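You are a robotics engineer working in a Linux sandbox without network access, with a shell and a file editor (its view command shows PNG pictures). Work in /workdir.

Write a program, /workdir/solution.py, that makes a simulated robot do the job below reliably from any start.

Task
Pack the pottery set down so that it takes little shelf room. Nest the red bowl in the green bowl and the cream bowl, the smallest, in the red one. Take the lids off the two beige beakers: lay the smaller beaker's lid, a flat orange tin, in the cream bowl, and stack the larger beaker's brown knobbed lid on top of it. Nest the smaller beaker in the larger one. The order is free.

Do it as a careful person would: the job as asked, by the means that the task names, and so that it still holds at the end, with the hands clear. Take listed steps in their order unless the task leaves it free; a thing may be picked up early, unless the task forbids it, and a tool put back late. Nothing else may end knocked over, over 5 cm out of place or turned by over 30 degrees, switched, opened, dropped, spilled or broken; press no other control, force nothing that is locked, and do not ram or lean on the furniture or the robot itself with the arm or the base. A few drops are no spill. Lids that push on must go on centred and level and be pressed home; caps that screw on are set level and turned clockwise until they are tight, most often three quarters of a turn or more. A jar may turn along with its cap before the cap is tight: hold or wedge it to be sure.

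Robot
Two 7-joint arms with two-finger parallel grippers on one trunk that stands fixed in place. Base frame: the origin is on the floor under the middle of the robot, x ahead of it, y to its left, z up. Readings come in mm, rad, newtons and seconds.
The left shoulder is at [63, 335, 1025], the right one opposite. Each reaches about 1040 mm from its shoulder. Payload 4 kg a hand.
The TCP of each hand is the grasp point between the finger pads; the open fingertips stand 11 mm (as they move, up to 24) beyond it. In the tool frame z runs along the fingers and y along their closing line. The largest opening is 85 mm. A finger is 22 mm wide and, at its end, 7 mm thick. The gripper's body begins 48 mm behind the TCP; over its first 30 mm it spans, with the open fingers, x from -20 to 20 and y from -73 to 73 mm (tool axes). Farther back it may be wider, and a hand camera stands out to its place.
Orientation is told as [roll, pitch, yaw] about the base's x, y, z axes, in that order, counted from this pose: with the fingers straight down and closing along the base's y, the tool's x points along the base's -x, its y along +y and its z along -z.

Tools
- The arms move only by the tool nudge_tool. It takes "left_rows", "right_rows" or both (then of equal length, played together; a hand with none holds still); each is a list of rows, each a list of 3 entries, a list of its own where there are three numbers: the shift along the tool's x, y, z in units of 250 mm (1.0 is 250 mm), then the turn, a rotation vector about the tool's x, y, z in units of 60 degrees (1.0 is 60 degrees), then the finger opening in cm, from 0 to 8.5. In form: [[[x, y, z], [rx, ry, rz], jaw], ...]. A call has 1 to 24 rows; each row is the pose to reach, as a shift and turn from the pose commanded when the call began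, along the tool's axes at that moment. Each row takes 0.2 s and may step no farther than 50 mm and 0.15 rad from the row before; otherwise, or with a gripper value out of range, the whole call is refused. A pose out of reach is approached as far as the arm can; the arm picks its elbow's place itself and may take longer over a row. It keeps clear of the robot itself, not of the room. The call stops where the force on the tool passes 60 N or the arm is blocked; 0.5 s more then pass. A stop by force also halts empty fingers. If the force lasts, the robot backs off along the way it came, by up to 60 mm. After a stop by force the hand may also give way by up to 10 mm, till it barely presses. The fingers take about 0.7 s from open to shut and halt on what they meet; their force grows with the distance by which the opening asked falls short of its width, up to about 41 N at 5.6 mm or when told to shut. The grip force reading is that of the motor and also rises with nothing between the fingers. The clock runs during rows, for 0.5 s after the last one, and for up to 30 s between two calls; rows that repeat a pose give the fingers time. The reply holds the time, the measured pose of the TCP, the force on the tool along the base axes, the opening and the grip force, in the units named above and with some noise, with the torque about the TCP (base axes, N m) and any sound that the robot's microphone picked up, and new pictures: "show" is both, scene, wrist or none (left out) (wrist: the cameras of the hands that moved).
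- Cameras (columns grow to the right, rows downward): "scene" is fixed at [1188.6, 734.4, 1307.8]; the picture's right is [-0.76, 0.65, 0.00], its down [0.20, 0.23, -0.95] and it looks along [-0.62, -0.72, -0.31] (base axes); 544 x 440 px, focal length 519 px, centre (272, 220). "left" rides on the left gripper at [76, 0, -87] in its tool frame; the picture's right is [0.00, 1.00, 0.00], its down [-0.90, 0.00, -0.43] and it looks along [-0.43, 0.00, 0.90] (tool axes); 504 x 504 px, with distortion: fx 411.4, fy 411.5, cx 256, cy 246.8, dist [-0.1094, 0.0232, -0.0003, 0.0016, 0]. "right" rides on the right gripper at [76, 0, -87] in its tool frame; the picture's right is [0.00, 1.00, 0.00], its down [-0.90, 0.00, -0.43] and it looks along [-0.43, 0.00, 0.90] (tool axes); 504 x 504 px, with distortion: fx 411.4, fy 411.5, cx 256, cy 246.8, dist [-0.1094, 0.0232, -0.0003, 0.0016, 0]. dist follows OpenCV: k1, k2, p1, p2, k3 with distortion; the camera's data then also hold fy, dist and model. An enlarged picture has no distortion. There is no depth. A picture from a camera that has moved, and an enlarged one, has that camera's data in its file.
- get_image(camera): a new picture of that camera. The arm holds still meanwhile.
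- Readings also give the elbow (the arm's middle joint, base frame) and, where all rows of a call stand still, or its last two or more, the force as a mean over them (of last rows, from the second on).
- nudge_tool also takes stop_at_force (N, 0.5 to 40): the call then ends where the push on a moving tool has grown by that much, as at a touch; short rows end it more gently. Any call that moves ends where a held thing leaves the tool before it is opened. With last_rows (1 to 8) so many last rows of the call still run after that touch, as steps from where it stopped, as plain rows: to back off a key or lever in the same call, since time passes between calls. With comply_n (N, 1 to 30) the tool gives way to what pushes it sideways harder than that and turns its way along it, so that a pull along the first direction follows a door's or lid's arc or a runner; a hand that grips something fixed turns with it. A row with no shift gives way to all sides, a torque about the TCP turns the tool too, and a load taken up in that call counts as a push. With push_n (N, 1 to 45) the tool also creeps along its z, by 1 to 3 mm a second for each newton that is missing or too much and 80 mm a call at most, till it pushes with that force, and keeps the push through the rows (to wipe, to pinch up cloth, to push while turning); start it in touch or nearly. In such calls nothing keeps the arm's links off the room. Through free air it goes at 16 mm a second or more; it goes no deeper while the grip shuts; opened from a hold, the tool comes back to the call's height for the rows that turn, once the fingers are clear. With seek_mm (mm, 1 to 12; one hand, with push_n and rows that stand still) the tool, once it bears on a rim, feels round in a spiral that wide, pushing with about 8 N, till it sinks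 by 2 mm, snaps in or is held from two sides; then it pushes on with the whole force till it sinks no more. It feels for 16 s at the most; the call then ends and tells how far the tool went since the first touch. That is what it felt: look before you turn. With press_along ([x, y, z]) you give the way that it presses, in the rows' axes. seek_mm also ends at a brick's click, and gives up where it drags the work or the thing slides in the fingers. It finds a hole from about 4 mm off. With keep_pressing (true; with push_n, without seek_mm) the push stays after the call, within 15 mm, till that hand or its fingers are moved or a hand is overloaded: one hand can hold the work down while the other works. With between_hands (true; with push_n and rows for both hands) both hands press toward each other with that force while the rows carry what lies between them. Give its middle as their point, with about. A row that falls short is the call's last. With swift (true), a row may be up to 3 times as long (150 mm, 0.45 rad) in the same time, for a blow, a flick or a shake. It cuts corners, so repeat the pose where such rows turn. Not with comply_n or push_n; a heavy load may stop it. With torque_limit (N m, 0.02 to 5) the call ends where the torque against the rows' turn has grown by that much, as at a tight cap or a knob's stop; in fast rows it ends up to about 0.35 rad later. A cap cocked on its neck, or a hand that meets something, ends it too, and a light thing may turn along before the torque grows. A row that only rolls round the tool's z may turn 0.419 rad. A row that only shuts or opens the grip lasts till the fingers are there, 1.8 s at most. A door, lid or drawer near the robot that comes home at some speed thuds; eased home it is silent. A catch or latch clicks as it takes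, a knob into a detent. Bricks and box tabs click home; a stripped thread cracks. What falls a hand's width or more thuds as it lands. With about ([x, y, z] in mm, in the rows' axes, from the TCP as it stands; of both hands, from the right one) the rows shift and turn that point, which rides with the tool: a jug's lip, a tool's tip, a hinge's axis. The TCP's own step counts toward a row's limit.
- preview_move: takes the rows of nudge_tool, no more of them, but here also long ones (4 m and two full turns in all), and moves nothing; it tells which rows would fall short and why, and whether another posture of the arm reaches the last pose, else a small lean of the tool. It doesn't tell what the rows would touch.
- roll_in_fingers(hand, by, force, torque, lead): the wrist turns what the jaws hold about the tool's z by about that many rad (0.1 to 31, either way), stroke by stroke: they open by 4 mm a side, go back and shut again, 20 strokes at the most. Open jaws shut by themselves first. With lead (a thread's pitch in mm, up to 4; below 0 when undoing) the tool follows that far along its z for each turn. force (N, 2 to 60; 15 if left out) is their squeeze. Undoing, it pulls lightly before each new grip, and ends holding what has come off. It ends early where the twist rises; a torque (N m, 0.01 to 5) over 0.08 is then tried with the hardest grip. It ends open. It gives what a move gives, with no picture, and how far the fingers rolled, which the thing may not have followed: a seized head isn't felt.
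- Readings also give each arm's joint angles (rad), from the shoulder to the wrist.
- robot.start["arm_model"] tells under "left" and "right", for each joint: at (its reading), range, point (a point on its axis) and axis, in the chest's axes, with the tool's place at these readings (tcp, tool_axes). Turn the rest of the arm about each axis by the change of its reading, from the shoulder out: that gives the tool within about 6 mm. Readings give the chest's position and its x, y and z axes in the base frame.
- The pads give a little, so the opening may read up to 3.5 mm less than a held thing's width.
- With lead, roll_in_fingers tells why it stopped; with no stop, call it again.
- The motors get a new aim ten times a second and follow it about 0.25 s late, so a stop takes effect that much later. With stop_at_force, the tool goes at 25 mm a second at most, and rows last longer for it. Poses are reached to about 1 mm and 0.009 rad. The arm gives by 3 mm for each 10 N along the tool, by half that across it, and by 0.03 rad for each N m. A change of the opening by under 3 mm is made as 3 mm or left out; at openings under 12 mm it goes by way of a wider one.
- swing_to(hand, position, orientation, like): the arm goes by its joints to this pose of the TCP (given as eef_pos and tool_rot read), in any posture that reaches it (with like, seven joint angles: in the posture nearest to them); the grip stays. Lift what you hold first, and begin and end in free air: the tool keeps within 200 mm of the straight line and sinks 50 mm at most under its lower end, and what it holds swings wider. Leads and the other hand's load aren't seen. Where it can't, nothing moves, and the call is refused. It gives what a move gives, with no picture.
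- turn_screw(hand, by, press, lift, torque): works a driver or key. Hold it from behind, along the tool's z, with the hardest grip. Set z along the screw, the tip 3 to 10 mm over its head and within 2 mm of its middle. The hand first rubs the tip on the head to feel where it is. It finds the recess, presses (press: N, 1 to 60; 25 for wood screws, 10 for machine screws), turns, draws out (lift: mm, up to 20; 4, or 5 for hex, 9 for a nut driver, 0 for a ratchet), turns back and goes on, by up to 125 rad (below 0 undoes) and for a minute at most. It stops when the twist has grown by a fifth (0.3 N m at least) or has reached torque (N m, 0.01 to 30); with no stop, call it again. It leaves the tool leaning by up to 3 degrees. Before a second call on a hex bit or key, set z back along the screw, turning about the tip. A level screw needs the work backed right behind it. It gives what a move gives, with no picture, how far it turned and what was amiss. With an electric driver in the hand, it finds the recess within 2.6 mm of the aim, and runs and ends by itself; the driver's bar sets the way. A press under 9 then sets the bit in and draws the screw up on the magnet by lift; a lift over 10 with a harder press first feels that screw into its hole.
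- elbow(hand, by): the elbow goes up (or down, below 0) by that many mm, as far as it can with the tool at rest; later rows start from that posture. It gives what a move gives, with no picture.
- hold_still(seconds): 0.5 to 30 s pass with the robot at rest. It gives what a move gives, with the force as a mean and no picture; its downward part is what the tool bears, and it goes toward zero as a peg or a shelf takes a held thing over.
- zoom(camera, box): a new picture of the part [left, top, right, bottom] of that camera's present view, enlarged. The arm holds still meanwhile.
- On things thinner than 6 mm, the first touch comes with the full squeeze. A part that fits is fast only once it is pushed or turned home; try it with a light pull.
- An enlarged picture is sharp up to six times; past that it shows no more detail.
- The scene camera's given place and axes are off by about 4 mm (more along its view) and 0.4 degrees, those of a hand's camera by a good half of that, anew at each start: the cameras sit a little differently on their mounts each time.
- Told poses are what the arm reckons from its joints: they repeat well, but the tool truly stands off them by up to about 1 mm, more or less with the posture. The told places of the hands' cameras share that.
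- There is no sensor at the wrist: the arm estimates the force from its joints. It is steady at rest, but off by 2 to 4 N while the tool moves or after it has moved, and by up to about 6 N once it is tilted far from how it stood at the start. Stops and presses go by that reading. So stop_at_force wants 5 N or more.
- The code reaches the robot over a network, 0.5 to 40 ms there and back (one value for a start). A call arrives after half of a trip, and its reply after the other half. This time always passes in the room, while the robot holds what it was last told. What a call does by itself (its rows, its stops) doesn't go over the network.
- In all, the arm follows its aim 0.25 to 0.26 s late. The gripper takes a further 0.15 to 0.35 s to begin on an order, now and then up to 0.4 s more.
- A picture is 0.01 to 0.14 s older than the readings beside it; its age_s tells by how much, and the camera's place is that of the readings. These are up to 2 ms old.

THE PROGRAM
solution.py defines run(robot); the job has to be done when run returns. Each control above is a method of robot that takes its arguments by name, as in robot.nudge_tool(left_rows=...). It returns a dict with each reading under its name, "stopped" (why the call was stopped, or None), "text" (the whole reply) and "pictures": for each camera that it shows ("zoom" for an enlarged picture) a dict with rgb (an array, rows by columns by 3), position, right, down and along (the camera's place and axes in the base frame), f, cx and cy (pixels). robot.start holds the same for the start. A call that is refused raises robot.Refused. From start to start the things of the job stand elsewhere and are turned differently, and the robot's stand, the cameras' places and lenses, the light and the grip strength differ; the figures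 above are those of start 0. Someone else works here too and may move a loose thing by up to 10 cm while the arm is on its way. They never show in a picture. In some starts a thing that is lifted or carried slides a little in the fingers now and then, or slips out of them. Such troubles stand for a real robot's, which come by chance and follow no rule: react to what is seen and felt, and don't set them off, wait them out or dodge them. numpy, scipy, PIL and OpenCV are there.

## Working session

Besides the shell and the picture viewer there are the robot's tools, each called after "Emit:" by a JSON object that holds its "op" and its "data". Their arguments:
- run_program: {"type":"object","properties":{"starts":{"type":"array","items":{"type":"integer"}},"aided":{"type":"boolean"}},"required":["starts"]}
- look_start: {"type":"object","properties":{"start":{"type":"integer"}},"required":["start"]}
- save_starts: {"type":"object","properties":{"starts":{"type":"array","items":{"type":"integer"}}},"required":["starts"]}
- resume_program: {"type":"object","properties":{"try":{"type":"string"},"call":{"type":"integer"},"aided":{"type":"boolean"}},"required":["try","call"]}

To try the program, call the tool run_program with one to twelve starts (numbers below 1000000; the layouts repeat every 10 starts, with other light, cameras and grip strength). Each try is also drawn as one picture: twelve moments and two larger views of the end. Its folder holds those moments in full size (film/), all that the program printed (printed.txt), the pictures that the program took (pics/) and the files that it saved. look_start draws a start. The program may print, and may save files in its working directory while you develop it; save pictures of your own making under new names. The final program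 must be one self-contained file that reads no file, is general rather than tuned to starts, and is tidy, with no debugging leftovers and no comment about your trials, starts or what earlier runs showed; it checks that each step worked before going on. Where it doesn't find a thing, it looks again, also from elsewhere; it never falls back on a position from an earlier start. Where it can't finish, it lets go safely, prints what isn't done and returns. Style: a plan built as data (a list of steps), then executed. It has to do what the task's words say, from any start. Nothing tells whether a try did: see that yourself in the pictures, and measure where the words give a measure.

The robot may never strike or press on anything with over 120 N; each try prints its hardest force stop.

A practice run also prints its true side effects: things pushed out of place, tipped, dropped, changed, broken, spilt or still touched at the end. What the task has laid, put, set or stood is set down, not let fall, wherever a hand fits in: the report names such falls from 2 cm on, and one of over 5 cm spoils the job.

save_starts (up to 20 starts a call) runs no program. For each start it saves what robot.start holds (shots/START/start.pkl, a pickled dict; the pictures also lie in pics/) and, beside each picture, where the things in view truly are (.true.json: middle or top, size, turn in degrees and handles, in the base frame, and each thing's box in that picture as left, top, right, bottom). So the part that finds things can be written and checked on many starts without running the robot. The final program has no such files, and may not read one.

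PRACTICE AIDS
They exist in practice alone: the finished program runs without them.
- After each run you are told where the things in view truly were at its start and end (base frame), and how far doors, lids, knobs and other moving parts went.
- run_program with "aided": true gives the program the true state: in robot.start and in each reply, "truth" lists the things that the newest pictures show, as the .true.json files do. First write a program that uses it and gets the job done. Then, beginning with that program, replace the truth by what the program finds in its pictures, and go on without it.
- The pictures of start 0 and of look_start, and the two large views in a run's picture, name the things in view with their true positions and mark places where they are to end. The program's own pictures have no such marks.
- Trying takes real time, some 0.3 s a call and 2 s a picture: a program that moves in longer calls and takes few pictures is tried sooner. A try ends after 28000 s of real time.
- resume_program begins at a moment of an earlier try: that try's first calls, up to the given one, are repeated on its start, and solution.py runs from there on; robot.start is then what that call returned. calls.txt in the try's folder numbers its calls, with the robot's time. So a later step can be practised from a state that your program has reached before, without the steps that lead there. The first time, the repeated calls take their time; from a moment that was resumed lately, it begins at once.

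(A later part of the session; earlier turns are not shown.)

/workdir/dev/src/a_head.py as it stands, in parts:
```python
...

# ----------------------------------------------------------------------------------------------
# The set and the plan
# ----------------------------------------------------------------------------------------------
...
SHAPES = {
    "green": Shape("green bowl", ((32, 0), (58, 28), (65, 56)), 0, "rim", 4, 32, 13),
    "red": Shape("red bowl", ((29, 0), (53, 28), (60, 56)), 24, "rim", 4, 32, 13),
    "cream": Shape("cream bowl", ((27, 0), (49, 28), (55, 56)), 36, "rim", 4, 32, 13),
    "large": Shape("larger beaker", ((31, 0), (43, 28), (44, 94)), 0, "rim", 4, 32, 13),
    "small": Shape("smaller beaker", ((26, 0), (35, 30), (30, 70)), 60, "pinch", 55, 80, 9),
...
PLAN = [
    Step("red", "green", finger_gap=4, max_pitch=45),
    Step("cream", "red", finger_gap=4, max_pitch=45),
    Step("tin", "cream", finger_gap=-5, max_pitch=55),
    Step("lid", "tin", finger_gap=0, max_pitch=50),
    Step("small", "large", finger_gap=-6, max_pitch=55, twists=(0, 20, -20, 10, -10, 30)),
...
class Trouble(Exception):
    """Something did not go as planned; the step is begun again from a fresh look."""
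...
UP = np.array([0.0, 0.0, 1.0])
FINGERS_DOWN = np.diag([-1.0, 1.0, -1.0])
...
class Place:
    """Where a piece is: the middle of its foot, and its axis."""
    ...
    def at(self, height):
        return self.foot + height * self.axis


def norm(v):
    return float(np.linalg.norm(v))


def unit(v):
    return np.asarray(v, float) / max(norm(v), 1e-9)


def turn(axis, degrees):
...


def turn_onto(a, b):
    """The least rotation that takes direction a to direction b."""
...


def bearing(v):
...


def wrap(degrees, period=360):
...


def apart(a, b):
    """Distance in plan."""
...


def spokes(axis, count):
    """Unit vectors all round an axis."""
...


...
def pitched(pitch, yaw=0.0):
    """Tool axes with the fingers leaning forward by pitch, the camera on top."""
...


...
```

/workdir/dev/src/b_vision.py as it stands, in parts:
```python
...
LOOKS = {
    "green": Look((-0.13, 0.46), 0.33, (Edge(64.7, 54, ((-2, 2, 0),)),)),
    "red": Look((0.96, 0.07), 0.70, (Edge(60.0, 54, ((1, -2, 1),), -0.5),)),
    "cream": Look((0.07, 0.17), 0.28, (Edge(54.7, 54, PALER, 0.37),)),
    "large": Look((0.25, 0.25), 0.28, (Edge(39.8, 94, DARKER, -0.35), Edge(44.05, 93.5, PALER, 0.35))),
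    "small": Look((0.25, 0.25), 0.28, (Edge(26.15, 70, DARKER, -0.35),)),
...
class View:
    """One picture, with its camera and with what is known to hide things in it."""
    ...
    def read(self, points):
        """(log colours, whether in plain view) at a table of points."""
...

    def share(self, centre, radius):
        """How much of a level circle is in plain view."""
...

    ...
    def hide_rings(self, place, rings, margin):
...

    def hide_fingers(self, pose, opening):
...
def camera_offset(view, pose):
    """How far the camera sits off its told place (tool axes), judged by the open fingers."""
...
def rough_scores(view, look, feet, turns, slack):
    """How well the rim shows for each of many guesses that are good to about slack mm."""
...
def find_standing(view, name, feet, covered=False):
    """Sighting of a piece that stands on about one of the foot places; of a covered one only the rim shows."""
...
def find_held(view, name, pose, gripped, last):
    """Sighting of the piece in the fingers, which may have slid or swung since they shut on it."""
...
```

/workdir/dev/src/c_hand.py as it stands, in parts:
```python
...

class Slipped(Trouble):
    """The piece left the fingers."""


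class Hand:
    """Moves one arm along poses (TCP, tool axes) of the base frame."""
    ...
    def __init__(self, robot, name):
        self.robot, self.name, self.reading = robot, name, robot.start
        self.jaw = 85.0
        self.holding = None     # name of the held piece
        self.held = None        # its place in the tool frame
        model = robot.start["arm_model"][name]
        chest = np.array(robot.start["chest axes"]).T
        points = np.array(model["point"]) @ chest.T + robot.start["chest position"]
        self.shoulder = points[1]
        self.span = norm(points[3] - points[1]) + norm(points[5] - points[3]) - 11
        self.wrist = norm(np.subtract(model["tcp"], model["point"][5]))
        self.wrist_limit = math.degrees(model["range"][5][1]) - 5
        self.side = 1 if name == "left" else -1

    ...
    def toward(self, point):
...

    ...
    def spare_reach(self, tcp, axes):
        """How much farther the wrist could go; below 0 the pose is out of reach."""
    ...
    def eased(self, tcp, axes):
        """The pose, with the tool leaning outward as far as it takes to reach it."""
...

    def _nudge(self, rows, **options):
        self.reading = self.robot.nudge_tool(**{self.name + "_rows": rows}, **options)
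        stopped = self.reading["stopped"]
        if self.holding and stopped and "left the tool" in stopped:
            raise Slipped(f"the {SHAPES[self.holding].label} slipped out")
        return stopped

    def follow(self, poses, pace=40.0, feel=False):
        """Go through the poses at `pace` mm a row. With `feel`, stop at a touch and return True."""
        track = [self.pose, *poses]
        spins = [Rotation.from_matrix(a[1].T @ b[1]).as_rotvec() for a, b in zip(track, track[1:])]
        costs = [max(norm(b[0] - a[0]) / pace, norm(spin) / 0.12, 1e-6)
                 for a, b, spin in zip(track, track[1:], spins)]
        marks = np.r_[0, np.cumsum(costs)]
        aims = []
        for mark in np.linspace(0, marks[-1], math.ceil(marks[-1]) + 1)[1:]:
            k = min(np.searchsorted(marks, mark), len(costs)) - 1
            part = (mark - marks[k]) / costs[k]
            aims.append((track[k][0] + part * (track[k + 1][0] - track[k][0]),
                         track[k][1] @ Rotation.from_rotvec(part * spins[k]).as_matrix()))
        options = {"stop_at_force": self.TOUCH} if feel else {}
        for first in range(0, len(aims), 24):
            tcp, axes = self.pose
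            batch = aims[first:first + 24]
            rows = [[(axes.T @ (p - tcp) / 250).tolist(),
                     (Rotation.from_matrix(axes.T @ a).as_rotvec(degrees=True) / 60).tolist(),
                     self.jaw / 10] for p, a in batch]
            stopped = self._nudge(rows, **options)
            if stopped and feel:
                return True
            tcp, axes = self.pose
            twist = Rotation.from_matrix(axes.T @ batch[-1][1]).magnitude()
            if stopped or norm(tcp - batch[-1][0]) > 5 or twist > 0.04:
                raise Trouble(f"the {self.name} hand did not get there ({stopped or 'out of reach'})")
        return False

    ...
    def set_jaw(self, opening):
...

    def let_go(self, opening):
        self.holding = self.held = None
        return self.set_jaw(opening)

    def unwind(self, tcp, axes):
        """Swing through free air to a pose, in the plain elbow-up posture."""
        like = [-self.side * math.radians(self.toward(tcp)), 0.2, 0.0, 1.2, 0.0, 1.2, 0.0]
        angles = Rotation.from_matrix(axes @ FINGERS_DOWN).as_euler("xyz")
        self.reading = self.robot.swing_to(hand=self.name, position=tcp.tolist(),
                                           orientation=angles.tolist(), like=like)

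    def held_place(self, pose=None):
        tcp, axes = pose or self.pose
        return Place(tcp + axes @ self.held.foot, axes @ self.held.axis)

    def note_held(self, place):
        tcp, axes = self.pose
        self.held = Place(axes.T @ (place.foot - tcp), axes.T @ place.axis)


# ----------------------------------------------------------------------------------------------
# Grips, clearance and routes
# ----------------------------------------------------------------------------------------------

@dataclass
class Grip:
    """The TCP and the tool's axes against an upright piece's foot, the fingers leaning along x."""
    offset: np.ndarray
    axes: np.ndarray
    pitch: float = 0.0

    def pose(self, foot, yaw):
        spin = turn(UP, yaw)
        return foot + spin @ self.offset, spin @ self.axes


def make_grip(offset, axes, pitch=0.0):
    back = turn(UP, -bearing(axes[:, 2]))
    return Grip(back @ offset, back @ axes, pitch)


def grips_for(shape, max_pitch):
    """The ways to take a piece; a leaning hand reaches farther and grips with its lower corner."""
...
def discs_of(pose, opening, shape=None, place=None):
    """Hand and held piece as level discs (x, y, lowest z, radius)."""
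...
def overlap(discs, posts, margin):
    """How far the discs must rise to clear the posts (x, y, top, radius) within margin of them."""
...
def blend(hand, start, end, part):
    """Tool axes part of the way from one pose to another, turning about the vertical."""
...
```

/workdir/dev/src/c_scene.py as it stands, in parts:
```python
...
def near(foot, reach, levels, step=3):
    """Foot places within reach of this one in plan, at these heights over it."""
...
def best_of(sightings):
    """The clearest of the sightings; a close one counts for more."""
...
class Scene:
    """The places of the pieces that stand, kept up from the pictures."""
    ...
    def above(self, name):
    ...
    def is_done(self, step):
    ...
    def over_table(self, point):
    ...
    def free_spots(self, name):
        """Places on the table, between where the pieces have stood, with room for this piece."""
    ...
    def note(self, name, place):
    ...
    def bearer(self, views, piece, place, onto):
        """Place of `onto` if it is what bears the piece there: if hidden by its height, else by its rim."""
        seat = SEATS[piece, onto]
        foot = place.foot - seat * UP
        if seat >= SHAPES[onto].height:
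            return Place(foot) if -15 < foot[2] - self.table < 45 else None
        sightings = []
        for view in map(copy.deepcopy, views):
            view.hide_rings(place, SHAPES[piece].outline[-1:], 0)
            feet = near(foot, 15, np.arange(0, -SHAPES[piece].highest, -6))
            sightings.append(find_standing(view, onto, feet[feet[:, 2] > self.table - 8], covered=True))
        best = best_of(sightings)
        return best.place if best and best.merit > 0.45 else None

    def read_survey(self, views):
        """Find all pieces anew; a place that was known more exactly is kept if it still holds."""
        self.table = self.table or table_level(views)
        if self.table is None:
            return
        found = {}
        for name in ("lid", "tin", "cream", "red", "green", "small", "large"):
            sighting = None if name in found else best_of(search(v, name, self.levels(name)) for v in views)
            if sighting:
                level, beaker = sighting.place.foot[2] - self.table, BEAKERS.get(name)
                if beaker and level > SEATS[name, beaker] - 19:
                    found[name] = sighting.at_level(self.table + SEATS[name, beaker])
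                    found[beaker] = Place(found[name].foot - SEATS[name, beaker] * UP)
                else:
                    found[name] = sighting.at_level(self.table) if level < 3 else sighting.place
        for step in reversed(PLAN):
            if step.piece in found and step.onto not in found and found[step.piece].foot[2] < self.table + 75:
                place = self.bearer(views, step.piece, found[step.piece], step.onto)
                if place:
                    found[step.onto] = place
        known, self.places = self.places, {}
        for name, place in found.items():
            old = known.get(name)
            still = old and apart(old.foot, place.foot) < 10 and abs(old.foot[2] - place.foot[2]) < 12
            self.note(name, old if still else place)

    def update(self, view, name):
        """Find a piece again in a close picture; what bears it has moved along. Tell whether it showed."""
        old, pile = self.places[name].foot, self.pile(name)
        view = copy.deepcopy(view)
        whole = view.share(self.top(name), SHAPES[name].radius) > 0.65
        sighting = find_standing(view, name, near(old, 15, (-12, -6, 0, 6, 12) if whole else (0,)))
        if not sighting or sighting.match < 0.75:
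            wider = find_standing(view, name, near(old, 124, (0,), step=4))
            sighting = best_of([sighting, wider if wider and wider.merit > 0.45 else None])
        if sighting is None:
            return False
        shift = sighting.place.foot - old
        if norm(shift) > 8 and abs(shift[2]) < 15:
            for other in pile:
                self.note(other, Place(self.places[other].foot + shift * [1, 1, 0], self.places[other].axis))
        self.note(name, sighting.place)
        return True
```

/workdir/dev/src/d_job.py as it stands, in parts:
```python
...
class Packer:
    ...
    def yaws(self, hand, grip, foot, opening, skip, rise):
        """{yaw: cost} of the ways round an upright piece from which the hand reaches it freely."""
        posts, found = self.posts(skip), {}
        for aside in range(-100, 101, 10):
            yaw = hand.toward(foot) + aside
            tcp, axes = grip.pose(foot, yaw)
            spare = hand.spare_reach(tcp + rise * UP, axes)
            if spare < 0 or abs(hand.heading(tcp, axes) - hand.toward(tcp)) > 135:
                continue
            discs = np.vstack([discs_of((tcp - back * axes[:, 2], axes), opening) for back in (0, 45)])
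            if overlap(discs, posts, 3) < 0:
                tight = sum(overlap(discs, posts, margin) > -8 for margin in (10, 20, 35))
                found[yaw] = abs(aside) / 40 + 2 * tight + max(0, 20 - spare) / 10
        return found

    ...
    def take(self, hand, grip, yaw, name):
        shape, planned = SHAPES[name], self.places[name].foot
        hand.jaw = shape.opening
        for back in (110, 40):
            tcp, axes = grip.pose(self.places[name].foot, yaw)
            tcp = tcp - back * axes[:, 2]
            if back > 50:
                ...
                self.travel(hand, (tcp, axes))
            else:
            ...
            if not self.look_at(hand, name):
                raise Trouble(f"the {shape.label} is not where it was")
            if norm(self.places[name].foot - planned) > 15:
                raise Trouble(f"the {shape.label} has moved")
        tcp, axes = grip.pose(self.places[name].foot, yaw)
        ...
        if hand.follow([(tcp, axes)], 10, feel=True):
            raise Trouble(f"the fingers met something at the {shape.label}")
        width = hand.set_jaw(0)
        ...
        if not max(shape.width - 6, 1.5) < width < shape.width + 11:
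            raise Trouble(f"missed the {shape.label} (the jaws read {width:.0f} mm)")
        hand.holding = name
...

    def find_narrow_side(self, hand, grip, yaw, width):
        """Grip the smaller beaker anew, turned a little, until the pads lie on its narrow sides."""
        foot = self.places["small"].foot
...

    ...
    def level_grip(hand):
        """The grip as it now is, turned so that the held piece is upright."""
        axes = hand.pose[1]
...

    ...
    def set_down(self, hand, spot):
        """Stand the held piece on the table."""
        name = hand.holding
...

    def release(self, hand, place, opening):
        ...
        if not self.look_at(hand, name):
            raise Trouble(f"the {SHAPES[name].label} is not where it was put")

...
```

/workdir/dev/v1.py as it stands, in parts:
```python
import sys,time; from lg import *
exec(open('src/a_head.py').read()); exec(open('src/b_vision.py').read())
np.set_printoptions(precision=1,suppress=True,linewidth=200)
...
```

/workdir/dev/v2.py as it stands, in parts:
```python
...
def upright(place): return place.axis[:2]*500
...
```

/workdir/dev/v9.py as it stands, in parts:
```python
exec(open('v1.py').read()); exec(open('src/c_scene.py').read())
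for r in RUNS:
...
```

```bash
cd /workdir/dev; df -h /workdir | tail -1; du -sh ../runs; ls ../runs/012_start1 ../runs/012_start1/pics | head -20; git -C /workdir status 2>/dev/null | head -1
mv src/c_hand.py src/d_hand.py; mv src/d_job.py old_job.py; mv src/x_aided.py old_aided.py
python3 - <<'E'
s=open('src/d_hand.py').read()
s=s.replace('''class Slipped(Trouble):
    """The piece left the fingers."""


''','')
s=s.replace('''        self.held = None        # its place in the tool frame
''','''        self.held = None        # its place in the tool frame
        self.gripped = None     # the same, as it was when the fingers shut
        self.camera_offset = None
        self.last_look = None   # (view, pose)
''')
a=s.index('    def _nudge'); b=s.index('    def follow')
s=s[:a]+'''    def _call(self, control, **arguments):
        try:
            self.reading = control(**arguments)
        except self.robot.Refused as refusal:
            raise Trouble(f"the {self.name} arm refused: {refusal}") from refusal
        return self.reading["stopped"]

    def _nudge(self, rows, **options):
        stopped = self._call(self.robot.nudge_tool, **{self.name + "_rows": rows}, **options)
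        if self.holding and ("left the tool" in (stopped or "") or self.width < 1.5):
            label, self.holding = SHAPES[self.holding].label, None
            raise Trouble(f"the {label} slipped out of the fingers")
        return stopped

'''+s[b:]
a=s.index('    def let_go'); b=s.index('# ----------------------------------------------------------------------------------------------\n# Grips')
s=s[:a]+'''    def let_go(self, opening):
        self.holding = None
        self.set_jaw(opening)

    def unwind(self, tcp, axes):
        """Swing through free air to a pose, in the plain elbow-up posture."""
        like = [-self.side * math.radians(self.toward(tcp)), 0.2, 0.0, 1.2, 0.0, 1.2, 0.0]
        angles = Rotation.from_matrix(axes @ FINGERS_DOWN).as_euler("xyz")
        self._call(self.robot.swing_to, hand=self.name, position=tcp.tolist(),
                   orientation=angles.tolist(), like=like)

    def hold(self, name, place):
        self.holding = name
        self.held = self.gripped = place.seen_from(self.pose)

    def held_place(self, pose=None):
        return self.held.carried_by(pose or self.pose)

    def discs(self, pose):
        if self.holding:
            return discs_of(pose, self.width, SHAPES[self.holding], self.held_place(pose))
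        return discs_of(pose, self.jaw)

    def look(self):
        """A view from this hand, with the fingers and their piece blanked out; the hold is measured anew."""
        self._call(self.robot.get_image, camera=self.name)
        picture, pose = self.reading["pictures"][self.name], self.pose
        if self.camera_offset is None:
            self.camera_offset = camera_offset(View(picture), pose)
        view = View(picture, pose[1] @ self.camera_offset)
        view.hide_fingers(pose, self.width)
        if self.holding:
            sighting = find_held(view, self.holding, pose, self.gripped.carried_by(pose), self.held_place())
            if sighting:
                self.held = sighting.place.seen_from(pose)
            view.hide_rings(self.held_place(), SHAPES[self.holding].outline, 2)
        self.last_look = view, pose
        return view

    def would_see(self, pose, points):
        """The share of the points that the camera would see from a pose, past fingers and piece."""
        view, (tcp, axes) = self.last_look
        return view.read(tcp + (points[None] - pose[0]) @ pose[1] @ axes.T)[1].mean()


'''+s[b:]
s=s.replace('''    def pose(self, foot, yaw):
        spin = turn(UP, yaw)
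''','''    def pose(self, foot, yaw, axis=UP):
        spin = turn_onto(UP, axis) @ turn(UP, yaw)
''')
open('src/d_hand.py','w').write(s)

s=open('src/a_head.py').read()
s=s.replace('''        return self.foot + height * self.axis
''','''        return self.foot + height * self.axis

    def seen_from(self, pose):
        """This place in the frame of a pose (origin, axes)."""
        return Place((self.foot - pose[0]) @ pose[1], self.axis @ pose[1])

    def carried_by(self, pose):
        """This place, given in the frame of a pose, in the base frame."""
        return Place(pose[0] + pose[1] @ self.foot, pose[1] @ self.axis)
''')
open('src/a_head.py','w').write(s)

s=open('src/c_scene.py').read()
a=s.index('        for step in reversed(PLAN):\n            if step.piece in found'); 
s=s[:a]+'''        for step in reversed(PLAN):
            if step.piece in found and step.onto not in found:
                place = self.bearer(views, step.piece, found[step.piece], step.onto)
                if place:
                    found[step.onto] = place if SHAPES[step.onto].highest else Place(np.r_[place.foot[:2], self.table])
        unmoved = {name for name, old in self.places.items() if name in found
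                   and apart(old.foot, found[name].foot) < 10 and abs(old.foot[2] - found[name].foot[2]) < 12}
        unmoved |= {name for name in self.places if name not in found and unmoved & set(self.above(name))}
        self.places = {name: self.places[name] for name in unmoved}
        for name in set(found) - unmoved:
            self.note(name, found[name])

    def update(self, view, name):
        """Find a piece again in a close picture; what bears it has moved along. Tell whether it showed."""
        old, pile = self.places[name].foot, self.pile(name)
        whole = view.share(self.top(name), SHAPES[name].radius) > 0.65
        sighting = find_standing(view, name, near(old, 15, (-12, -6, 0, 6, 12) if whole else (0,)))
        if not sighting or sighting.match < 0.75:
            wider = find_standing(view, name, near(old, 124, (0,), step=4))
            sighting = best_of([sighting, wider if wider and wider.merit > 0.45 else None])
        if sighting is None:
            return False
        shift = sighting.place.foot - old
        if norm(shift) > 8 and abs(shift[2]) < 15:
            for other in pile:
                self.note(other, Place(self.places[other].foot + shift * [1, 1, 0], self.places[other].axis))
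        self.note(name, sighting.place)
        return True

    def is_gone(self, view, name):
        """Whether the picture plainly shows that the rim of a piece is not where it was."""
        if view.share(self.top(name), SHAPES[name].radius) < 0.2:
            return False
        return rough_scores(view, LOOKS[name], near(self.places[name].foot, 9, (0,)), np.eye(3), 2.5).max() < 0.33


'''
s=s.replace('''            return Place(foot) if -15 < foot[2] - self.table < 45 else None''','''            return Place(foot) if -12 < foot[2] - self.table < 45 else None''')
s=s.replace('''        for view in map(copy.deepcopy, views):
            view.hide_rings(place, SHAPES[piece].outline[-1:], 0)
            feet = near(foot, 15, np.arange(0, -SHAPES[piece].highest, -6))
            sightings.append(find_standing(view, onto, feet[feet[:, 2] > self.table - 8], covered=True))
''','''        feet = near(foot, 15, (6, 0, -6, -12, -18))
        for view in map(copy.deepcopy, views):
            view.hide_rings(place, SHAPES[piece].outline[-1:], 0)
            sightings.append(find_standing(view, onto, feet[feet[:, 2] > self.table - 8], covered=True))
''')
open('src/c_scene.py','w').write(s)
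E
cat > src/e_job.py <<'E'
# ----------------------------------------------------------------------------------------------
# Choosing routes, hands and grips
# ----------------------------------------------------------------------------------------------

def route(scene, hand, goal, via):
    """(poses, length) from here to the goal; a piece is carried as low as what stands near allows."""
    start = hand.pose
    corners = np.array([start[0][:2], *via, goal[0][:2]])
    marks = np.r_[0, np.cumsum(np.linalg.norm(np.diff(corners, axis=0), axis=1) + 1e-6)]
    swing = abs(hand.heading(*goal) - hand.heading(*start))
    parts = np.linspace(0, 1, 2 + int(marks[-1] / 15 + swing / 8))
    floor = (scene.table or 0) + (25 if hand.holding else 150)
    least = 0 if hand.holding else min(start[0][2], goal[0][2])
    posts, poses = scene.posts(), []
    for part in parts:
        plan = [np.interp(part * marks[-1], marks, corners[:, k]) for k in (0, 1)]
        pose = np.array([*plan, 0.0]), blend(hand, start, goal, part)
        discs = hand.discs(pose)
        pose[0][2] = max(least, floor - discs[:, 2].min(), overlap(discs, posts, 22) + 10)
        poses.append(pose)
    heights = np.array([pose[0][2] for pose in poses])
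    heights[0], heights[-1] = max(heights[0], start[0][2]), max(heights[-1], goal[0][2])
    ramp = np.abs(parts[:, None] - parts[None, :]) * marks[-1] * 0.8
    for pose, height in zip(poses, (heights[None, :] - ramp).max(axis=1)):
        pose[0][2] = height
    return poses, marks[-1]


def best_route(scene, hand, goal):
    """Poses to the goal or, with a piece, to the lowest free height over it; round things rather than over."""
    start, vias = hand.pose[0], [()]
    if hand.holding and apart(start, goal[0]) > 120:
        across = unit(np.cross(goal[0] - start, UP))
        carried = hand.held_place().foot - start
        for part, aside in itertools.product((0.3, 0.5, 0.7), (-120, -80, -40, 40, 80, 120)):
            via = start + part * (goal[0] - start) + aside * across
            if scene.over_table(via + carried):
                vias.append((via[:2],))
    routes = [route(scene, hand, goal, via) for via in vias]
    poses, _ = min(routes, key=lambda r: np.mean([tcp[2] for tcp, _ in r[0]]) + 0.12 * r[1])
    rise = [(start + part * (poses[0][0] - start), poses[0][1]) for part in (0.33, 0.67)]
    return [hand.eased(*pose) for pose in rise + poses + ([] if hand.holding else [goal])]


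def free_yaws(scene, hand, grip, name, foot, opening, skip, rise):
    """{yaw: cost} of the ways round an upright piece from which the hand reaches it freely."""
    posts, yaws = scene.posts(skip), {}
    for aside in range(-100, 101, 10):
        yaw = hand.toward(foot) + aside
        tcp, axes = grip.pose(foot, yaw)
        spare = hand.spare_reach(tcp + rise * UP, axes)
        if spare < 0 or abs(hand.heading(tcp, axes) - hand.toward(tcp)) > 135:
            continue
        discs = np.vstack([discs_of((tcp - back * axes[:, 2], axes), opening) for back in (0, 45)])
        if overlap(discs, posts, 3) < 0:
            tight = sum(overlap(discs, posts, margin) > -8 for margin in (10, 20, 35))
            yaws[yaw] = abs(aside) / 40 + 2 * tight + max(0, 20 - spare) / 10
    if name == "small":     # the beakers are not quite round: leave room to turn both ways
        return {yaw: cost + 4 * sum(all(abs(yaw + by - other) > 1 for other in yaws) for by in (-20, 20))
                for yaw, cost in yaws.items()}
    return yaws


def yaws_to_take(scene, hand, grip, name, foot=None):
    """Free yaws for taking a piece from where it stands, or from another foot place."""
    skip = scene.pile(name) if foot is None else [name]
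    foot = scene.places[name].foot if foot is None else foot
    return free_yaws(scene, hand, grip, name, foot, SHAPES[name].opening, skip, 15)


def yaws_to_put(scene, hand, grip, name, foot, onto=None):
    skip = [name] + (scene.pile(onto) if onto else [])
    rise = np.clip(scene.top(onto)[2] - foot[2] + 10, 10, 60) if onto else 10
    return free_yaws(scene, hand, grip, name, foot, SHAPES[name].width + 16, skip, rise)


@dataclass
class Way:
    """How a piece is taken."""
    cost: float
    hand: Hand
    grip: Grip
    yaw: float


def best_way(scene, hands, name, target, step=None, start=None):
    """The best way to take a piece such that it can be put on the target; None if there is none."""
    ways = []
    for hand, grip in itertools.product(hands, grips_for(SHAPES[name], step.max_pitch if step else 60)):
        take = yaws_to_take(scene, hand, grip, name, start)
        put = take and yaws_to_put(scene, hand, grip, name, target, step and step.onto)
        if put:
            yaw = min(take, key=take.get)
            ways.append(Way(take[yaw] + min(put.values()) + grip.pitch / 10, hand, grip, yaw))
    return min(ways, key=lambda way: way.cost, default=None)


def best_halt(scene, hands, name, step=None):
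    """(spot, way) to stand a piece on the table; with a step, such that the step can be done from there."""
    halts = []
    for spot in scene.free_spots(name):
        there = best_way(scene, hands, name, spot)
        cost = there and there.cost + apart(scene.places[name].foot, spot) / 150
        if there and step:
            onward = best_way(scene, hands, name, scene.seat(step), step, spot)
            cost = onward and cost + 2 * onward.cost + apart(spot, scene.seat(step)) / 150
        if cost:
            halts.append((cost, spot, there))
    if not halts:
        raise Trouble(f"there is no way to carry the {SHAPES[name].label}")
    return min(halts, key=lambda halt: halt[0])[1:]


def level_grip(hand):
    """The grip as it now is, turned so that the held piece is upright."""
    axes = turn_onto(hand.held_place().axis, UP) @ hand.pose[1]
    return make_grip(-axes @ hand.held.foot, axes)


def put_pose(hand, foot, heading):
    """The pose that stands the held piece upright on the foot place, the tool's x at that bearing."""
    grip = level_grip(hand)
    return grip.pose(foot, heading - bearing(grip.axes[:, 0]))


def peek_pose(scene, hand, pose, name, distance):
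    """A pose beside the given one from which the camera sees the named piece past the held one."""
    foot, top = hand.held_place(pose).foot, scene.top(name)
    rim, posts = top + SHAPES[name].radius * spokes(UP, 24), scene.posts()

    def beside(way):
        return pose[0] + distance * way + (top[2] + distance / 7 - foot[2]) * UP, pose[1]

    def worth(way):
        there = beside(way)
        return (min(hand.would_see(there, rim), 0.7) + 2 * scene.over_table(foot + distance * way)
                + min(hand.spare_reach(*there), 0) / 200 - apart(there[0], hand.pose[0]) / 1200
                - max(overlap(hand.discs(there), posts, 22) + 10, 0) / 150)

    return beside(max(spokes(UP, 18), key=worth))


def lookout(hands, point):
    """(hand, pose) that looks down on a point from close by, as steeply as it can."""
    hand = min(hands, key=lambda hand: apart(hand.shoulder, point))
    for pitch in range(25, 66, 5):
        axes = pitched(pitch, hand.toward(point))
        tcp = point - axes @ [-25, 0, 165]
        if hand.spare_reach(tcp, axes) >= 0:
            break
    return hand, (tcp, axes)


def high_lookouts(hands, ahead, pitch, asides):
    return [(hand, (hand.shoulder + [ahead, aside * hand.side, 255], pitched(pitch)))
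            for hand in hands for aside in asides]


# ----------------------------------------------------------------------------------------------
# The job
# ----------------------------------------------------------------------------------------------

class Packer:
    """Carries out the steps of the plan."""
    ROUNDS = 24             # steps, repeats included

    def __init__(self, robot):
        self.hands = [Hand(robot, "left"), Hand(robot, "right")]
        self.scene = Scene()
        self.released = {}      # bearing of the jaws when a bowl was last let go in another

    # ---- moving about ----

    def travel(self, hand, goal):
        for other in self.hands:
            if other is not hand:
                self.park(other)
        if not hand.holding:
            goal = goal[0] + max(0, overlap(hand.discs(goal), self.scene.posts(), 15) + 10) * UP, goal[1]
        hand.follow(best_route(self.scene, hand, goal), 30 if hand.holding else 45)

    def park(self, hand):
        spot = hand.shoulder + [330, 150 * hand.side, 155]
        if norm(hand.pose[0] - spot) > 20:
            hand.follow(best_route(self.scene, hand, (spot, pitched(15))), 45)

    # ---- looking ----

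    def survey(self):
        """Find all pieces from high up; for what is missing, look again from close by and from elsewhere."""
        scene, views = self.scene, []
        spots = {name: scene.top(name) for name in scene.places}

        def close_lookouts():
            spots.update({name: scene.top(name) for name in scene.places})
            wanted = [n for n in spots if n not in scene.places or (SHAPES[n].grip == "rim" and not scene.above(n))]
            return [lookout(self.hands, spots[name]) for name in wanted]

        for lookouts in (lambda: high_lookouts(self.hands, 520, 36, (120, -170)), close_lookouts,
                         lambda: high_lookouts(self.hands, 600, 48, (280, -20, -300))):
            for hand, pose in lookouts():
                hand.jaw = 85
                self.travel(hand, pose)
                views.append(hand.look())
            scene.read_survey(views)
            if len(scene.places) == len(SHAPES):
                return

    def find_again(self, view, name):
        if not self.scene.update(view, name):
            raise Trouble(f"the {SHAPES[name].label} is not where it was")

    def check(self, view, step):
        """Measure how the piece of a step sits, and that what is to bear it is there."""
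        self.find_again(view, step.piece)
        place = self.scene.bearer([view], step.piece, self.scene.places[step.piece], step.onto)
        if place is None:
            raise Trouble(f"the {SHAPES[step.onto].label} does not show under the {SHAPES[step.piece].label}")
        if SHAPES[step.onto].grip == "rim":
            self.scene.note(step.onto, place)

    def inspect(self, step):
        hand, pose = lookout(self.hands, self.scene.top(step.piece))
        hand.jaw = 85
        self.travel(hand, pose)
        self.check(hand.look(), step)

    # ---- taking ----

    def take(self, way, name):
        """Grip a piece and lift it a little, watching on the way in that it stays where it is."""
        scene, hand, shape = self.scene, way.hand, SHAPES[name]
        hand.jaw = shape.opening
        for back, leeway in ((110, 18), (40, 8), (0, 6)):
            place = scene.places[name]
            tcp, axes = way.grip.pose(place.foot, way.yaw, place.axis)
            pose = tcp - back * axes[:, 2], axes
            if back > 50:
                self.travel(hand, pose)
            elif back:
                hand.follow([pose])
            elif hand.follow([(tcp - 35 * axes[:, 2], axes), pose], 10, feel=True):
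                raise Trouble(f"the fingers met something at the {shape.label}")
            if not scene.update(hand.look(), name) and back:
                raise Trouble(f"the {shape.label} is not where it was")
            if apart(scene.top(name), place.at(shape.height)) > leeway:
                raise Trouble(f"the {shape.label} has moved")
        width = hand.set_jaw(0)
        if name == "small":
            width = self.find_narrow_side(way, width)
        if not max(shape.width - 6, 1.5) < width < shape.width + 11:
            raise Trouble(f"missed the {shape.label} (the jaws read {width:.0f} mm)")
        del scene.places[name]
        hand.hold(name, place)
        hand.shift(14 * UP, 10)
        hand.look()

    def find_narrow_side(self, way, width):
        """Grip the smaller beaker anew, turned a little, until the pads lie on its narrow sides."""
        hand, foot = way.hand, self.scene.places["small"].foot
        free = yaws_to_take(self.scene, hand, way.grip, "small")

        def regrip(yaw):
            hand.set_jaw(SHAPES["small"].opening)
            hand.follow([way.grip.pose(foot, yaw)], 10)
            return hand.set_jaw(0)

        tried = {way.yaw: width}
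        for yaw in (way.yaw + 20, way.yaw - 20):
            if width > 57.5 and any(abs(yaw - other) < 6 for other in free):
                tried[yaw] = width = regrip(yaw)
        best = min(tried, key=tried.get)
        return width if width < tried[best] + 0.5 else regrip(best)

    # ---- putting ----

    def best_heading(self, hand, foot, onto=None):
        """Bearing of the tool's x at which to put the held piece down.

        The bowls are not quite round either: one that stayed high is let go an eighth of
        a right angle's worth of sides farther round.
        """
        name, grip = hand.holding, level_grip(hand)
        yaws = yaws_to_put(self.scene, hand, grip, name, foot, onto)
        if not yaws:
            raise Trouble(f"the hand cannot put the {SHAPES[name].label} there as it holds it")
        for yaw in yaws:
            jaws = yaw + bearing(grip.axes[:, 1])
            if onto and name in self.released:
                yaws[yaw] += 2 * math.cos(math.radians(8 * (jaws - self.released[name])))
            elif onto in self.released and SHAPES[name].grip == "rim":
                yaws[yaw] -= math.cos(math.radians(8 * (jaws - self.released[onto])))
            if apart(hand.held_place().foot, foot) < 28:
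                yaws[yaw] += abs(wrap(yaw - bearing(hand.pose[1][:, 2]))) / 25
        return min(yaws, key=yaws.get) + bearing(grip.axes[:, 0])

    def bring(self, hand, step):
        """Carry the held piece over its seat, looking at the seat on the way; return the heading."""
        scene = self.scene
        heading = self.best_heading(hand, scene.seat(step), step.onto)
        if apart(hand.held_place().foot, scene.seat(step)) < 28:
            if abs(wrap(heading - bearing(hand.pose[1][:, 0]))) < 40:
                return heading
        for distance in (85, 120, 170):
            planned = scene.seat(step)
            self.travel(hand, peek_pose(scene, hand, put_pose(hand, planned, heading), step.onto, distance))
            found = scene.update(hand.look(), step.onto)
            if found and apart(scene.seat(step), planned) < 15:
                self.travel(hand, put_pose(hand, scene.seat(step), heading))
                hand.look()
                return heading
            heading = self.best_heading(hand, scene.seat(step), step.onto)
        raise Trouble(f"the {SHAPES[step.onto].label} is not where it was")

    def lower(self, hand, step, heading):
        """Let the held piece down into its seat, by feel, as far as there is room for the fingers."""
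        scene = self.scene
        vessel = [name for name in scene.pile(step.onto) if SHAPES[name].grip == "rim"][-1:]
        for twist in step.twists:
            seat = scene.seat(step)
            tcp, axes = put_pose(hand, seat, heading + twist)
            tips = discs_of((tcp, axes), hand.width)[:2, 2].min() - 3.3 * abs(axes[2, 0])
            short = max(scene.top(step.onto)[2] + step.finger_gap - tips, -3)
            heights = np.linspace(hand.pose[0][2], tcp[2] + short, 5)
            poses = [hand.eased(np.r_[tcp[:2], z], axes) for z in heights]
            hand.follow(poses[:1], 10)
            hand.follow(poses[1:], 5, feel=True)
            view = hand.look()
            if any(scene.is_gone(view, name) for name in vessel):
                raise Trouble(f"the {SHAPES[step.onto].label} is not where it was")
            place = hand.held_place()
            if apart(place.foot, seat) < 10 and place.foot[2] < seat[2] + short + 12 and place.tilt < 12:
                return
            hand.shift(8 * UP, 5)
        raise Trouble(f"the {SHAPES[step.piece].label} does not go into its seat")

    def release(self, hand, foot, opening):
        """Open, draw the hand back and return its view of the piece."""
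        self.scene.note(hand.holding, Place(foot))
        hand.let_go(opening)
        along = hand.pose[1][:, 2]
        hand.shift(22 * unit(UP - along), 8)
        hand.jaw = 85
        hand.shift(15 * UP - 75 * along, 30)
        return hand.look()

    def put(self, hand, step):
        self.lower(hand, step, self.bring(hand, step))
        if SHAPES[step.piece].grip == "rim":
            self.released[step.piece] = bearing(hand.pose[1][:, 1])
        room = 6 if step.finger_gap < 0 else 14
        self.check(self.release(hand, self.scene.seat(step), hand.width + room), step)

    def set_down(self, hand, spot):
        """Stand the held piece on the table."""
        name, heading = hand.holding, self.best_heading(hand, spot)
        self.travel(hand, put_pose(hand, spot, heading))
        hand.look()
        tcp, axes = put_pose(hand, spot, heading)
        hand.follow([hand.eased(tcp + 15 * UP, axes)], 20)
        hand.follow([(tcp - 4 * UP, axes)], 5, feel=True)
        self.find_again(self.release(hand, spot, SHAPES[name].opening), name)

    # ---- steps ----

    def advance(self, step):
        """Do the step or, where that cannot be done in one go, the next move toward it."""
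        scene = self.scene
        blocking = [name for name in scene.above(step.piece) + scene.above(step.onto) if name != step.piece]
        way = None if blocking else best_way(scene, self.hands, step.piece, scene.seat(step), step)
        if way:
            self.take(way, step.piece)
            self.put(way.hand, step)
        else:
            name = scene.pile(blocking[0])[-1] if blocking else step.piece
            spot, way = best_halt(scene, self.hands, name, None if blocking else step)
            self.take(way, name)
            self.set_down(way.hand, spot)

    def free_hands(self):
        """Stand a held piece on the table, and draw low hands up."""
        for hand in self.hands:
            if hand.holding:
                here, grip = hand.held_place().foot, level_grip(hand)
                spots = [spot for spot in self.scene.free_spots(hand.holding)
                         if yaws_to_put(self.scene, hand, grip, hand.holding, spot)]
                if not spots:
                    raise Trouble(f"there is no room to put the {SHAPES[hand.holding].label} down")
                self.set_down(hand, min(spots, key=lambda spot: apart(spot, here)))
            elif self.scene.table and hand.pose[0][2] < self.scene.table + 170:
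                if hand.jaw < hand.width - 1:
                    hand.let_go(hand.width + 10)
                hand.shift(25 * UP - 30 * hand.pose[1][:, 2])

    def start_afresh(self):
        """Empty the hands and find out how things stand."""
        scene = self.scene
        self.free_hands()
        known = dict(scene.places)
        self.survey()
        for step in PLAN:
            if {step.piece, step.onto} <= set(scene.places) and scene.places[step.piece] is not known.get(step.piece):
                if step.onto in scene.pile(step.piece) and not scene.above(step.piece):
                    self.inspect(step)

    def next_step(self):
        """The first step that is not done, whose pieces are in sight and whose base is in its place."""
        undone = [step for step in PLAN if not self.scene.is_done(step)]
        return next((step for step in undone if {step.piece, step.onto} <= set(self.scene.places)
                     and all(step.onto != other.piece for other in undone)), None)

    def work(self):
        for hand in self.hands:
            hand.unwind(hand.shoulder + [400, 0, 230], pitched(30))
        unsure = True
        for _ in range(self.ROUNDS):
            try:
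                if unsure:
                    self.start_afresh()
                    unsure = False
                if self.next_step():
                    self.advance(self.next_step())
                    continue
                for step in PLAN:
                    if self.scene.is_done(step) and not self.scene.above(step.piece):
                        self.inspect(step)
                if not self.next_step():
                    return
            except Trouble as trouble:
                print(f"Looking again: {trouble}.")
                unsure = True

    def finish(self):
        """Leave nothing in the hands and take them clear."""
        self.free_hands()
        for hand in self.hands:
            self.park(hand)


def run(robot):
    packer = Packer(robot)
    for part in (packer.work, packer.finish):
        try:
            part()
        except Trouble as trouble:
            print(f"Stopped: {trouble}.")
    undone = [str(step) for step in PLAN if not packer.scene.is_done(step)]
    print("Not done: " + "; ".join(undone) + "." if undone else "The set is packed.")
E
cat > src/x_log.py <<'E'


import pickle, traceback
LOG = []; TRUTH = {}
def tkey(t):
    n = t['name']; m = max(t['size'])
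    if n.startswith('tin of'): return 'tin'
    if 'teapot lid' in n: return 'lid'
    if 'beaker' in n: return 'large' if m > 85 else 'small'
    if 'bowl' in n: return 'green' if m > 125 else 'red' if m > 115 else 'cream'
    return n
def _i(v): return ','.join(str(int(round(x))) for x in v)
def _err(n, p):
    return p.at(SHAPES[n].height/2) - TRUTH[n]['centre'] if n in LOG[-1]['now'] else np.zeros(3)
_look = Hand.look
def look(self):
    before = self.holding and self.held_place()
    view = _look(self); rep = self.reading
    now = {tkey(t): t for t in rep.get('truth', []) if 'size' in t}; TRUTH.update(now)
    pic = dict(rep['pictures'][self.name]); pic['rgb'] = cv2.imencode('.png', pic['rgb'])[1]
    import sys
    LOG.append(dict(kind=sys._getframe(1).f_code.co_name, hand=self.name, pic=pic, now=now, truth=dict(TRUTH), pose=self.pose, width=self.width, holding=self.holding, off=self.pose[1] @ self.camera_offset,
                    held=self.holding and (self.held.foot, self.held.axis), gripped=self.holding and (self.gripped.foot, self.gripped.axis), table=P[0].scene.table,
                    places={k: (v.foot.copy(), v.axis.copy()) for k, v in P[0].scene.places.items()}, t=rep.get('time_s')))
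    if self.holding:
        p = self.held_place(); e = _err(self.holding, p); d = p.foot - before.foot
        if norm(d) < 1e-6: print(f' #{len(LOG)-1} held {self.holding} NOT FOUND')
        elif norm(e) > 4 or norm(d) > (12 if LOG[-1]['kind'] == 'take' else 5): print(f' #{len(LOG)-1} held {self.holding} d {_i(d)} tilt {p.tilt:.0f} err {_i(e)} w {self.width}')
    return view
Hand.look = look
_update = Scene.update
def update(self, view, name):
    old = self.places[name]; ok = _update(self, view, name); p = self.places[name]; e = _err(name, p)
    if not ok: print(f' #{len(LOG)-1} {LOG[-1]["kind"]} {name} NOT FOUND')
    elif norm(e) > 4 or norm(p.foot-old.foot) > 7 or p.tilt > 5: print(f' #{len(LOG)-1} {LOG[-1]["kind"]} {name} d {_i(p.foot-old.foot)} tilt {p.tilt:.0f} err {_i(e)}')
    return ok
Scene.update = update
_survey = Scene.read_survey
def read_survey(self, views):
    _survey(self, views)
    bad = {n: _i(p.at(SHAPES[n].height/2) - TRUTH[n]['centre']) for n, p in self.places.items() if n in TRUTH and norm(p.at(SHAPES[n].height/2) - TRUTH[n]['centre']) > 7}
    if bad or len(self.places) < 7 or abs(self.table-850) > 2.5: print(f' #{len(LOG)-1} survey table {self.table} missing {set(SHAPES)-set(self.places)} bad {bad}')
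Scene.read_survey = read_survey
_check = Packer.check
def check(self, view, step):
    _check(self, view, step); d = self.scene.places[step.piece].foot - self.scene.seat(step)
    if not self.scene.is_done(step) or norm(d) > 5: print(f' #{len(LOG)-1} check {step.piece} {_i(d)} done {self.scene.is_done(step)}')
Packer.check = check
_take = Packer.take
def take(self, way, name):
    print(f'{name}:{way.hand.name[0]}{way.grip.pitch}', end=' '); _take(self, way, name)
Packer.take = take
P = []; _init = Packer.__init__
def init(self, robot): _init(self, robot); P.append(self)
Packer.__init__ = init
_run = run
def run(robot):
    try: _run(robot)
    except Exception: print(traceback.format_exc()[-900:])
    pickle.dump(LOG, open('log.pkl', 'wb'))
E
cat > build.sh <<'E'
#!/bin/sh
cd /workdir/dev/src
if [ "$1" = final ]; then cat a_head.py b_vision.py c_scene.py d_hand.py e_job.py > /workdir/solution.py
else cat a_head.py b_vision.py c_scene.py d_hand.py e_job.py x_log.py > /workdir/solution.py; fi
cd /workdir && python3 -c "import solution" && wc -l solution.py
E
chmod +x build.sh; ./build.sh
```

```text
/dev/vda        252G  2.1G   80G   3% /
637M	../runs
../runs/012_start1:
calls.txt
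film
film.png
log.pkl
pics
printed.txt
solution.py

../runs/012_start1/pics:
000_left.json
000_left.png
000_right.json
000_right.png
000_scene.json
000_scene.png
007_left.json
007_left.png
010_left.json
010_left.png
1346 solution.py
```

```bash
cd /workdir/dev; cat build.sh; wc -l src/*; cat src/a_head.py
```

```text
#!/bin/sh
cd /workdir/dev/src
if [ "$1" = final ]; then cat a_head.py b_vision.py c_scene.py d_hand.py e_job.py > /workdir/solution.py
else cat a_head.py b_vision.py c_scene.py d_hand.py e_job.py x_log.py > /workdir/solution.py; fi
cd /workdir && python3 -c "import solution" && wc -l solution.py
  164 src/a_head.py
  278 src/b_vision.py
  161 src/c_scene.py
  235 src/d_hand.py
  448 src/e_job.py
   60 src/x_log.py
 1346 total
"""Pack a pottery set: nest three bowls, stack two lids in them, nest two beakers.

Lengths are in mm, in the base frame; angles are in degrees unless named otherwise.
"""
import copy
import itertools
import math
from dataclasses import dataclass, field

import cv2
import numpy as np
from scipy.optimize import least_squares
from scipy.spatial.transform import Rotation


# ----------------------------------------------------------------------------------------------
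# The set and the plan
# ----------------------------------------------------------------------------------------------

@dataclass(frozen=True)
class Shape:
    """A round piece: its outline, and how it is taken."""
    label: str
    outline: tuple          # (radius, height) from the foot up
    highest: float          # how far over the table its foot can come to rest
    grip: str               # "rim": one finger on each side of the wall; "pinch": across the top
    width: float            # what lies between the pads
    opening: float          # of the jaws on the way in
    depth: float            # how far below the top the pads reach

    @property
    def radius(self):
        return max(r for r, _ in self.outline)

    @property
    def height(self):
        return self.outline[-1][1]


SHAPES = {
    "green": Shape("green bowl", ((32, 0), (58, 28), (65, 56)), 0, "rim", 4, 32, 13),
    "red": Shape("red bowl", ((29, 0), (53, 28), (60, 56)), 24, "rim", 4, 32, 13),
    "cream": Shape("cream bowl", ((27, 0), (49, 28), (55, 56)), 36, "rim", 4, 32, 13),
    "large": Shape("larger beaker", ((31, 0), (43, 28), (44, 94)), 0, "rim", 4, 32, 13),
    "small": Shape("smaller beaker", ((26, 0), (35, 30), (30, 70)), 60, "pinch", 55, 80, 9),
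    "tin": Shape("orange tin", ((35, 0), (35, 30)), 72, "pinch", 70, 85, 9),
    "lid": Shape("brown lid", ((36, 0), (43, 7), (10, 21), (10, 40)), 96, "pinch", 20, 50, 13),
}

BEAKERS = {"tin": "small", "lid": "large"}      # what each lid covers at first

# How far the foot of a piece lies over the foot of the piece that bears it.
SEATS = {("lid", "large"): 94, ("lid", "tin"): 30, ("tin", "small"): 70, ("tin", "cream"): 19,
         ("cream", "red"): 6, ("red", "green"): 6, ("small", "large"): 6}


@dataclass(frozen=True)
class Step:
    """Put `piece` in or on `onto`."""
    piece: str
    onto: str
    finger_gap: float       # least height of the fingertips over the top of `onto`
    max_pitch: float        # most lean of the hand, about the closing line, that leaves it room
    twists: tuple = (0, 0, 0)   # turns about the vertical to try, one after the other, till it goes in

    def __str__(self):
        return f"put the {SHAPES[self.piece].label} in or on the {SHAPES[self.onto].label}"


PLAN = [
    Step("red", "green", finger_gap=4, max_pitch=45),
    Step("cream", "red", finger_gap=4, max_pitch=45),
    Step("tin", "cream", finger_gap=-5, max_pitch=55),
    Step("lid", "tin", finger_gap=0, max_pitch=50),
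    Step("small", "large", finger_gap=-6, max_pitch=55, twists=(0, 20, -20, 10, -10, 30)),
]


class Trouble(Exception):
    """Something did not go as planned; the step is begun again from a fresh look."""


# ----------------------------------------------------------------------------------------------
# Geometry
# ----------------------------------------------------------------------------------------------

UP = np.array([0.0, 0.0, 1.0])
FINGERS_DOWN = np.diag([-1.0, 1.0, -1.0])


@dataclass
class Place:
    """Where a piece is: the middle of its foot, and its axis."""
    foot: np.ndarray
    axis: np.ndarray = field(default_factory=UP.copy)

    @property
    def tilt(self):
        return math.degrees(math.acos(np.clip(self.axis[2], -1, 1)))

    def at(self, height):
        return self.foot + height * self.axis

    def seen_from(self, pose):
        """This place in the frame of a pose (origin, axes)."""
        return Place((self.foot - pose[0]) @ pose[1], self.axis @ pose[1])

    def carried_by(self, pose):
        """This place, given in the frame of a pose, in the base frame."""
        return Place(pose[0] + pose[1] @ self.foot, pose[1] @ self.axis)


def norm(v):
    return float(np.linalg.norm(v))


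def unit(v):
    return np.asarray(v, float) / max(norm(v), 1e-9)


def turn(axis, degrees):
    return Rotation.from_rotvec(unit(axis) * math.radians(degrees)).as_matrix()


def turn_onto(a, b):
    """The least rotation that takes direction a to direction b."""
    across = np.cross(a, b)
    return turn(across, math.degrees(math.atan2(norm(across), np.dot(a, b))))


def bearing(v):
    return math.degrees(math.atan2(v[1], v[0]))


def wrap(degrees, period=360):
    return (degrees + period / 2) % period - period / 2


def apart(a, b):
    """Distance in plan."""
    return norm(np.asarray(a)[:2] - np.asarray(b)[:2])


def spokes(axis, count):
    """Unit vectors all round an axis."""
    angles = np.linspace(0, 2 * math.pi, count, endpoint=False)
    return np.c_[np.cos(angles), np.sin(angles), np.zeros(count)] @ turn_onto(UP, axis).T


def lattice(*ranges):
    """All combinations of the values, one in each row."""
    return np.stack(np.meshgrid(*ranges, indexing="ij"), -1).reshape(-1, len(ranges)).astype(float)


def pitched(pitch, yaw=0.0):
    """Tool axes with the fingers leaning forward by pitch, the camera on top."""
    return turn(UP, yaw) @ turn([0, -1, 0], pitch) @ np.diag([1.0, -1.0, -1.0])


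def fingertip(opening):
    """How far the fingertips stand beyond the TCP; they swing on 57 mm links."""
    return math.sqrt(57.15 ** 2 - (opening / 2 - 5.8) ** 2) - 32.85
```

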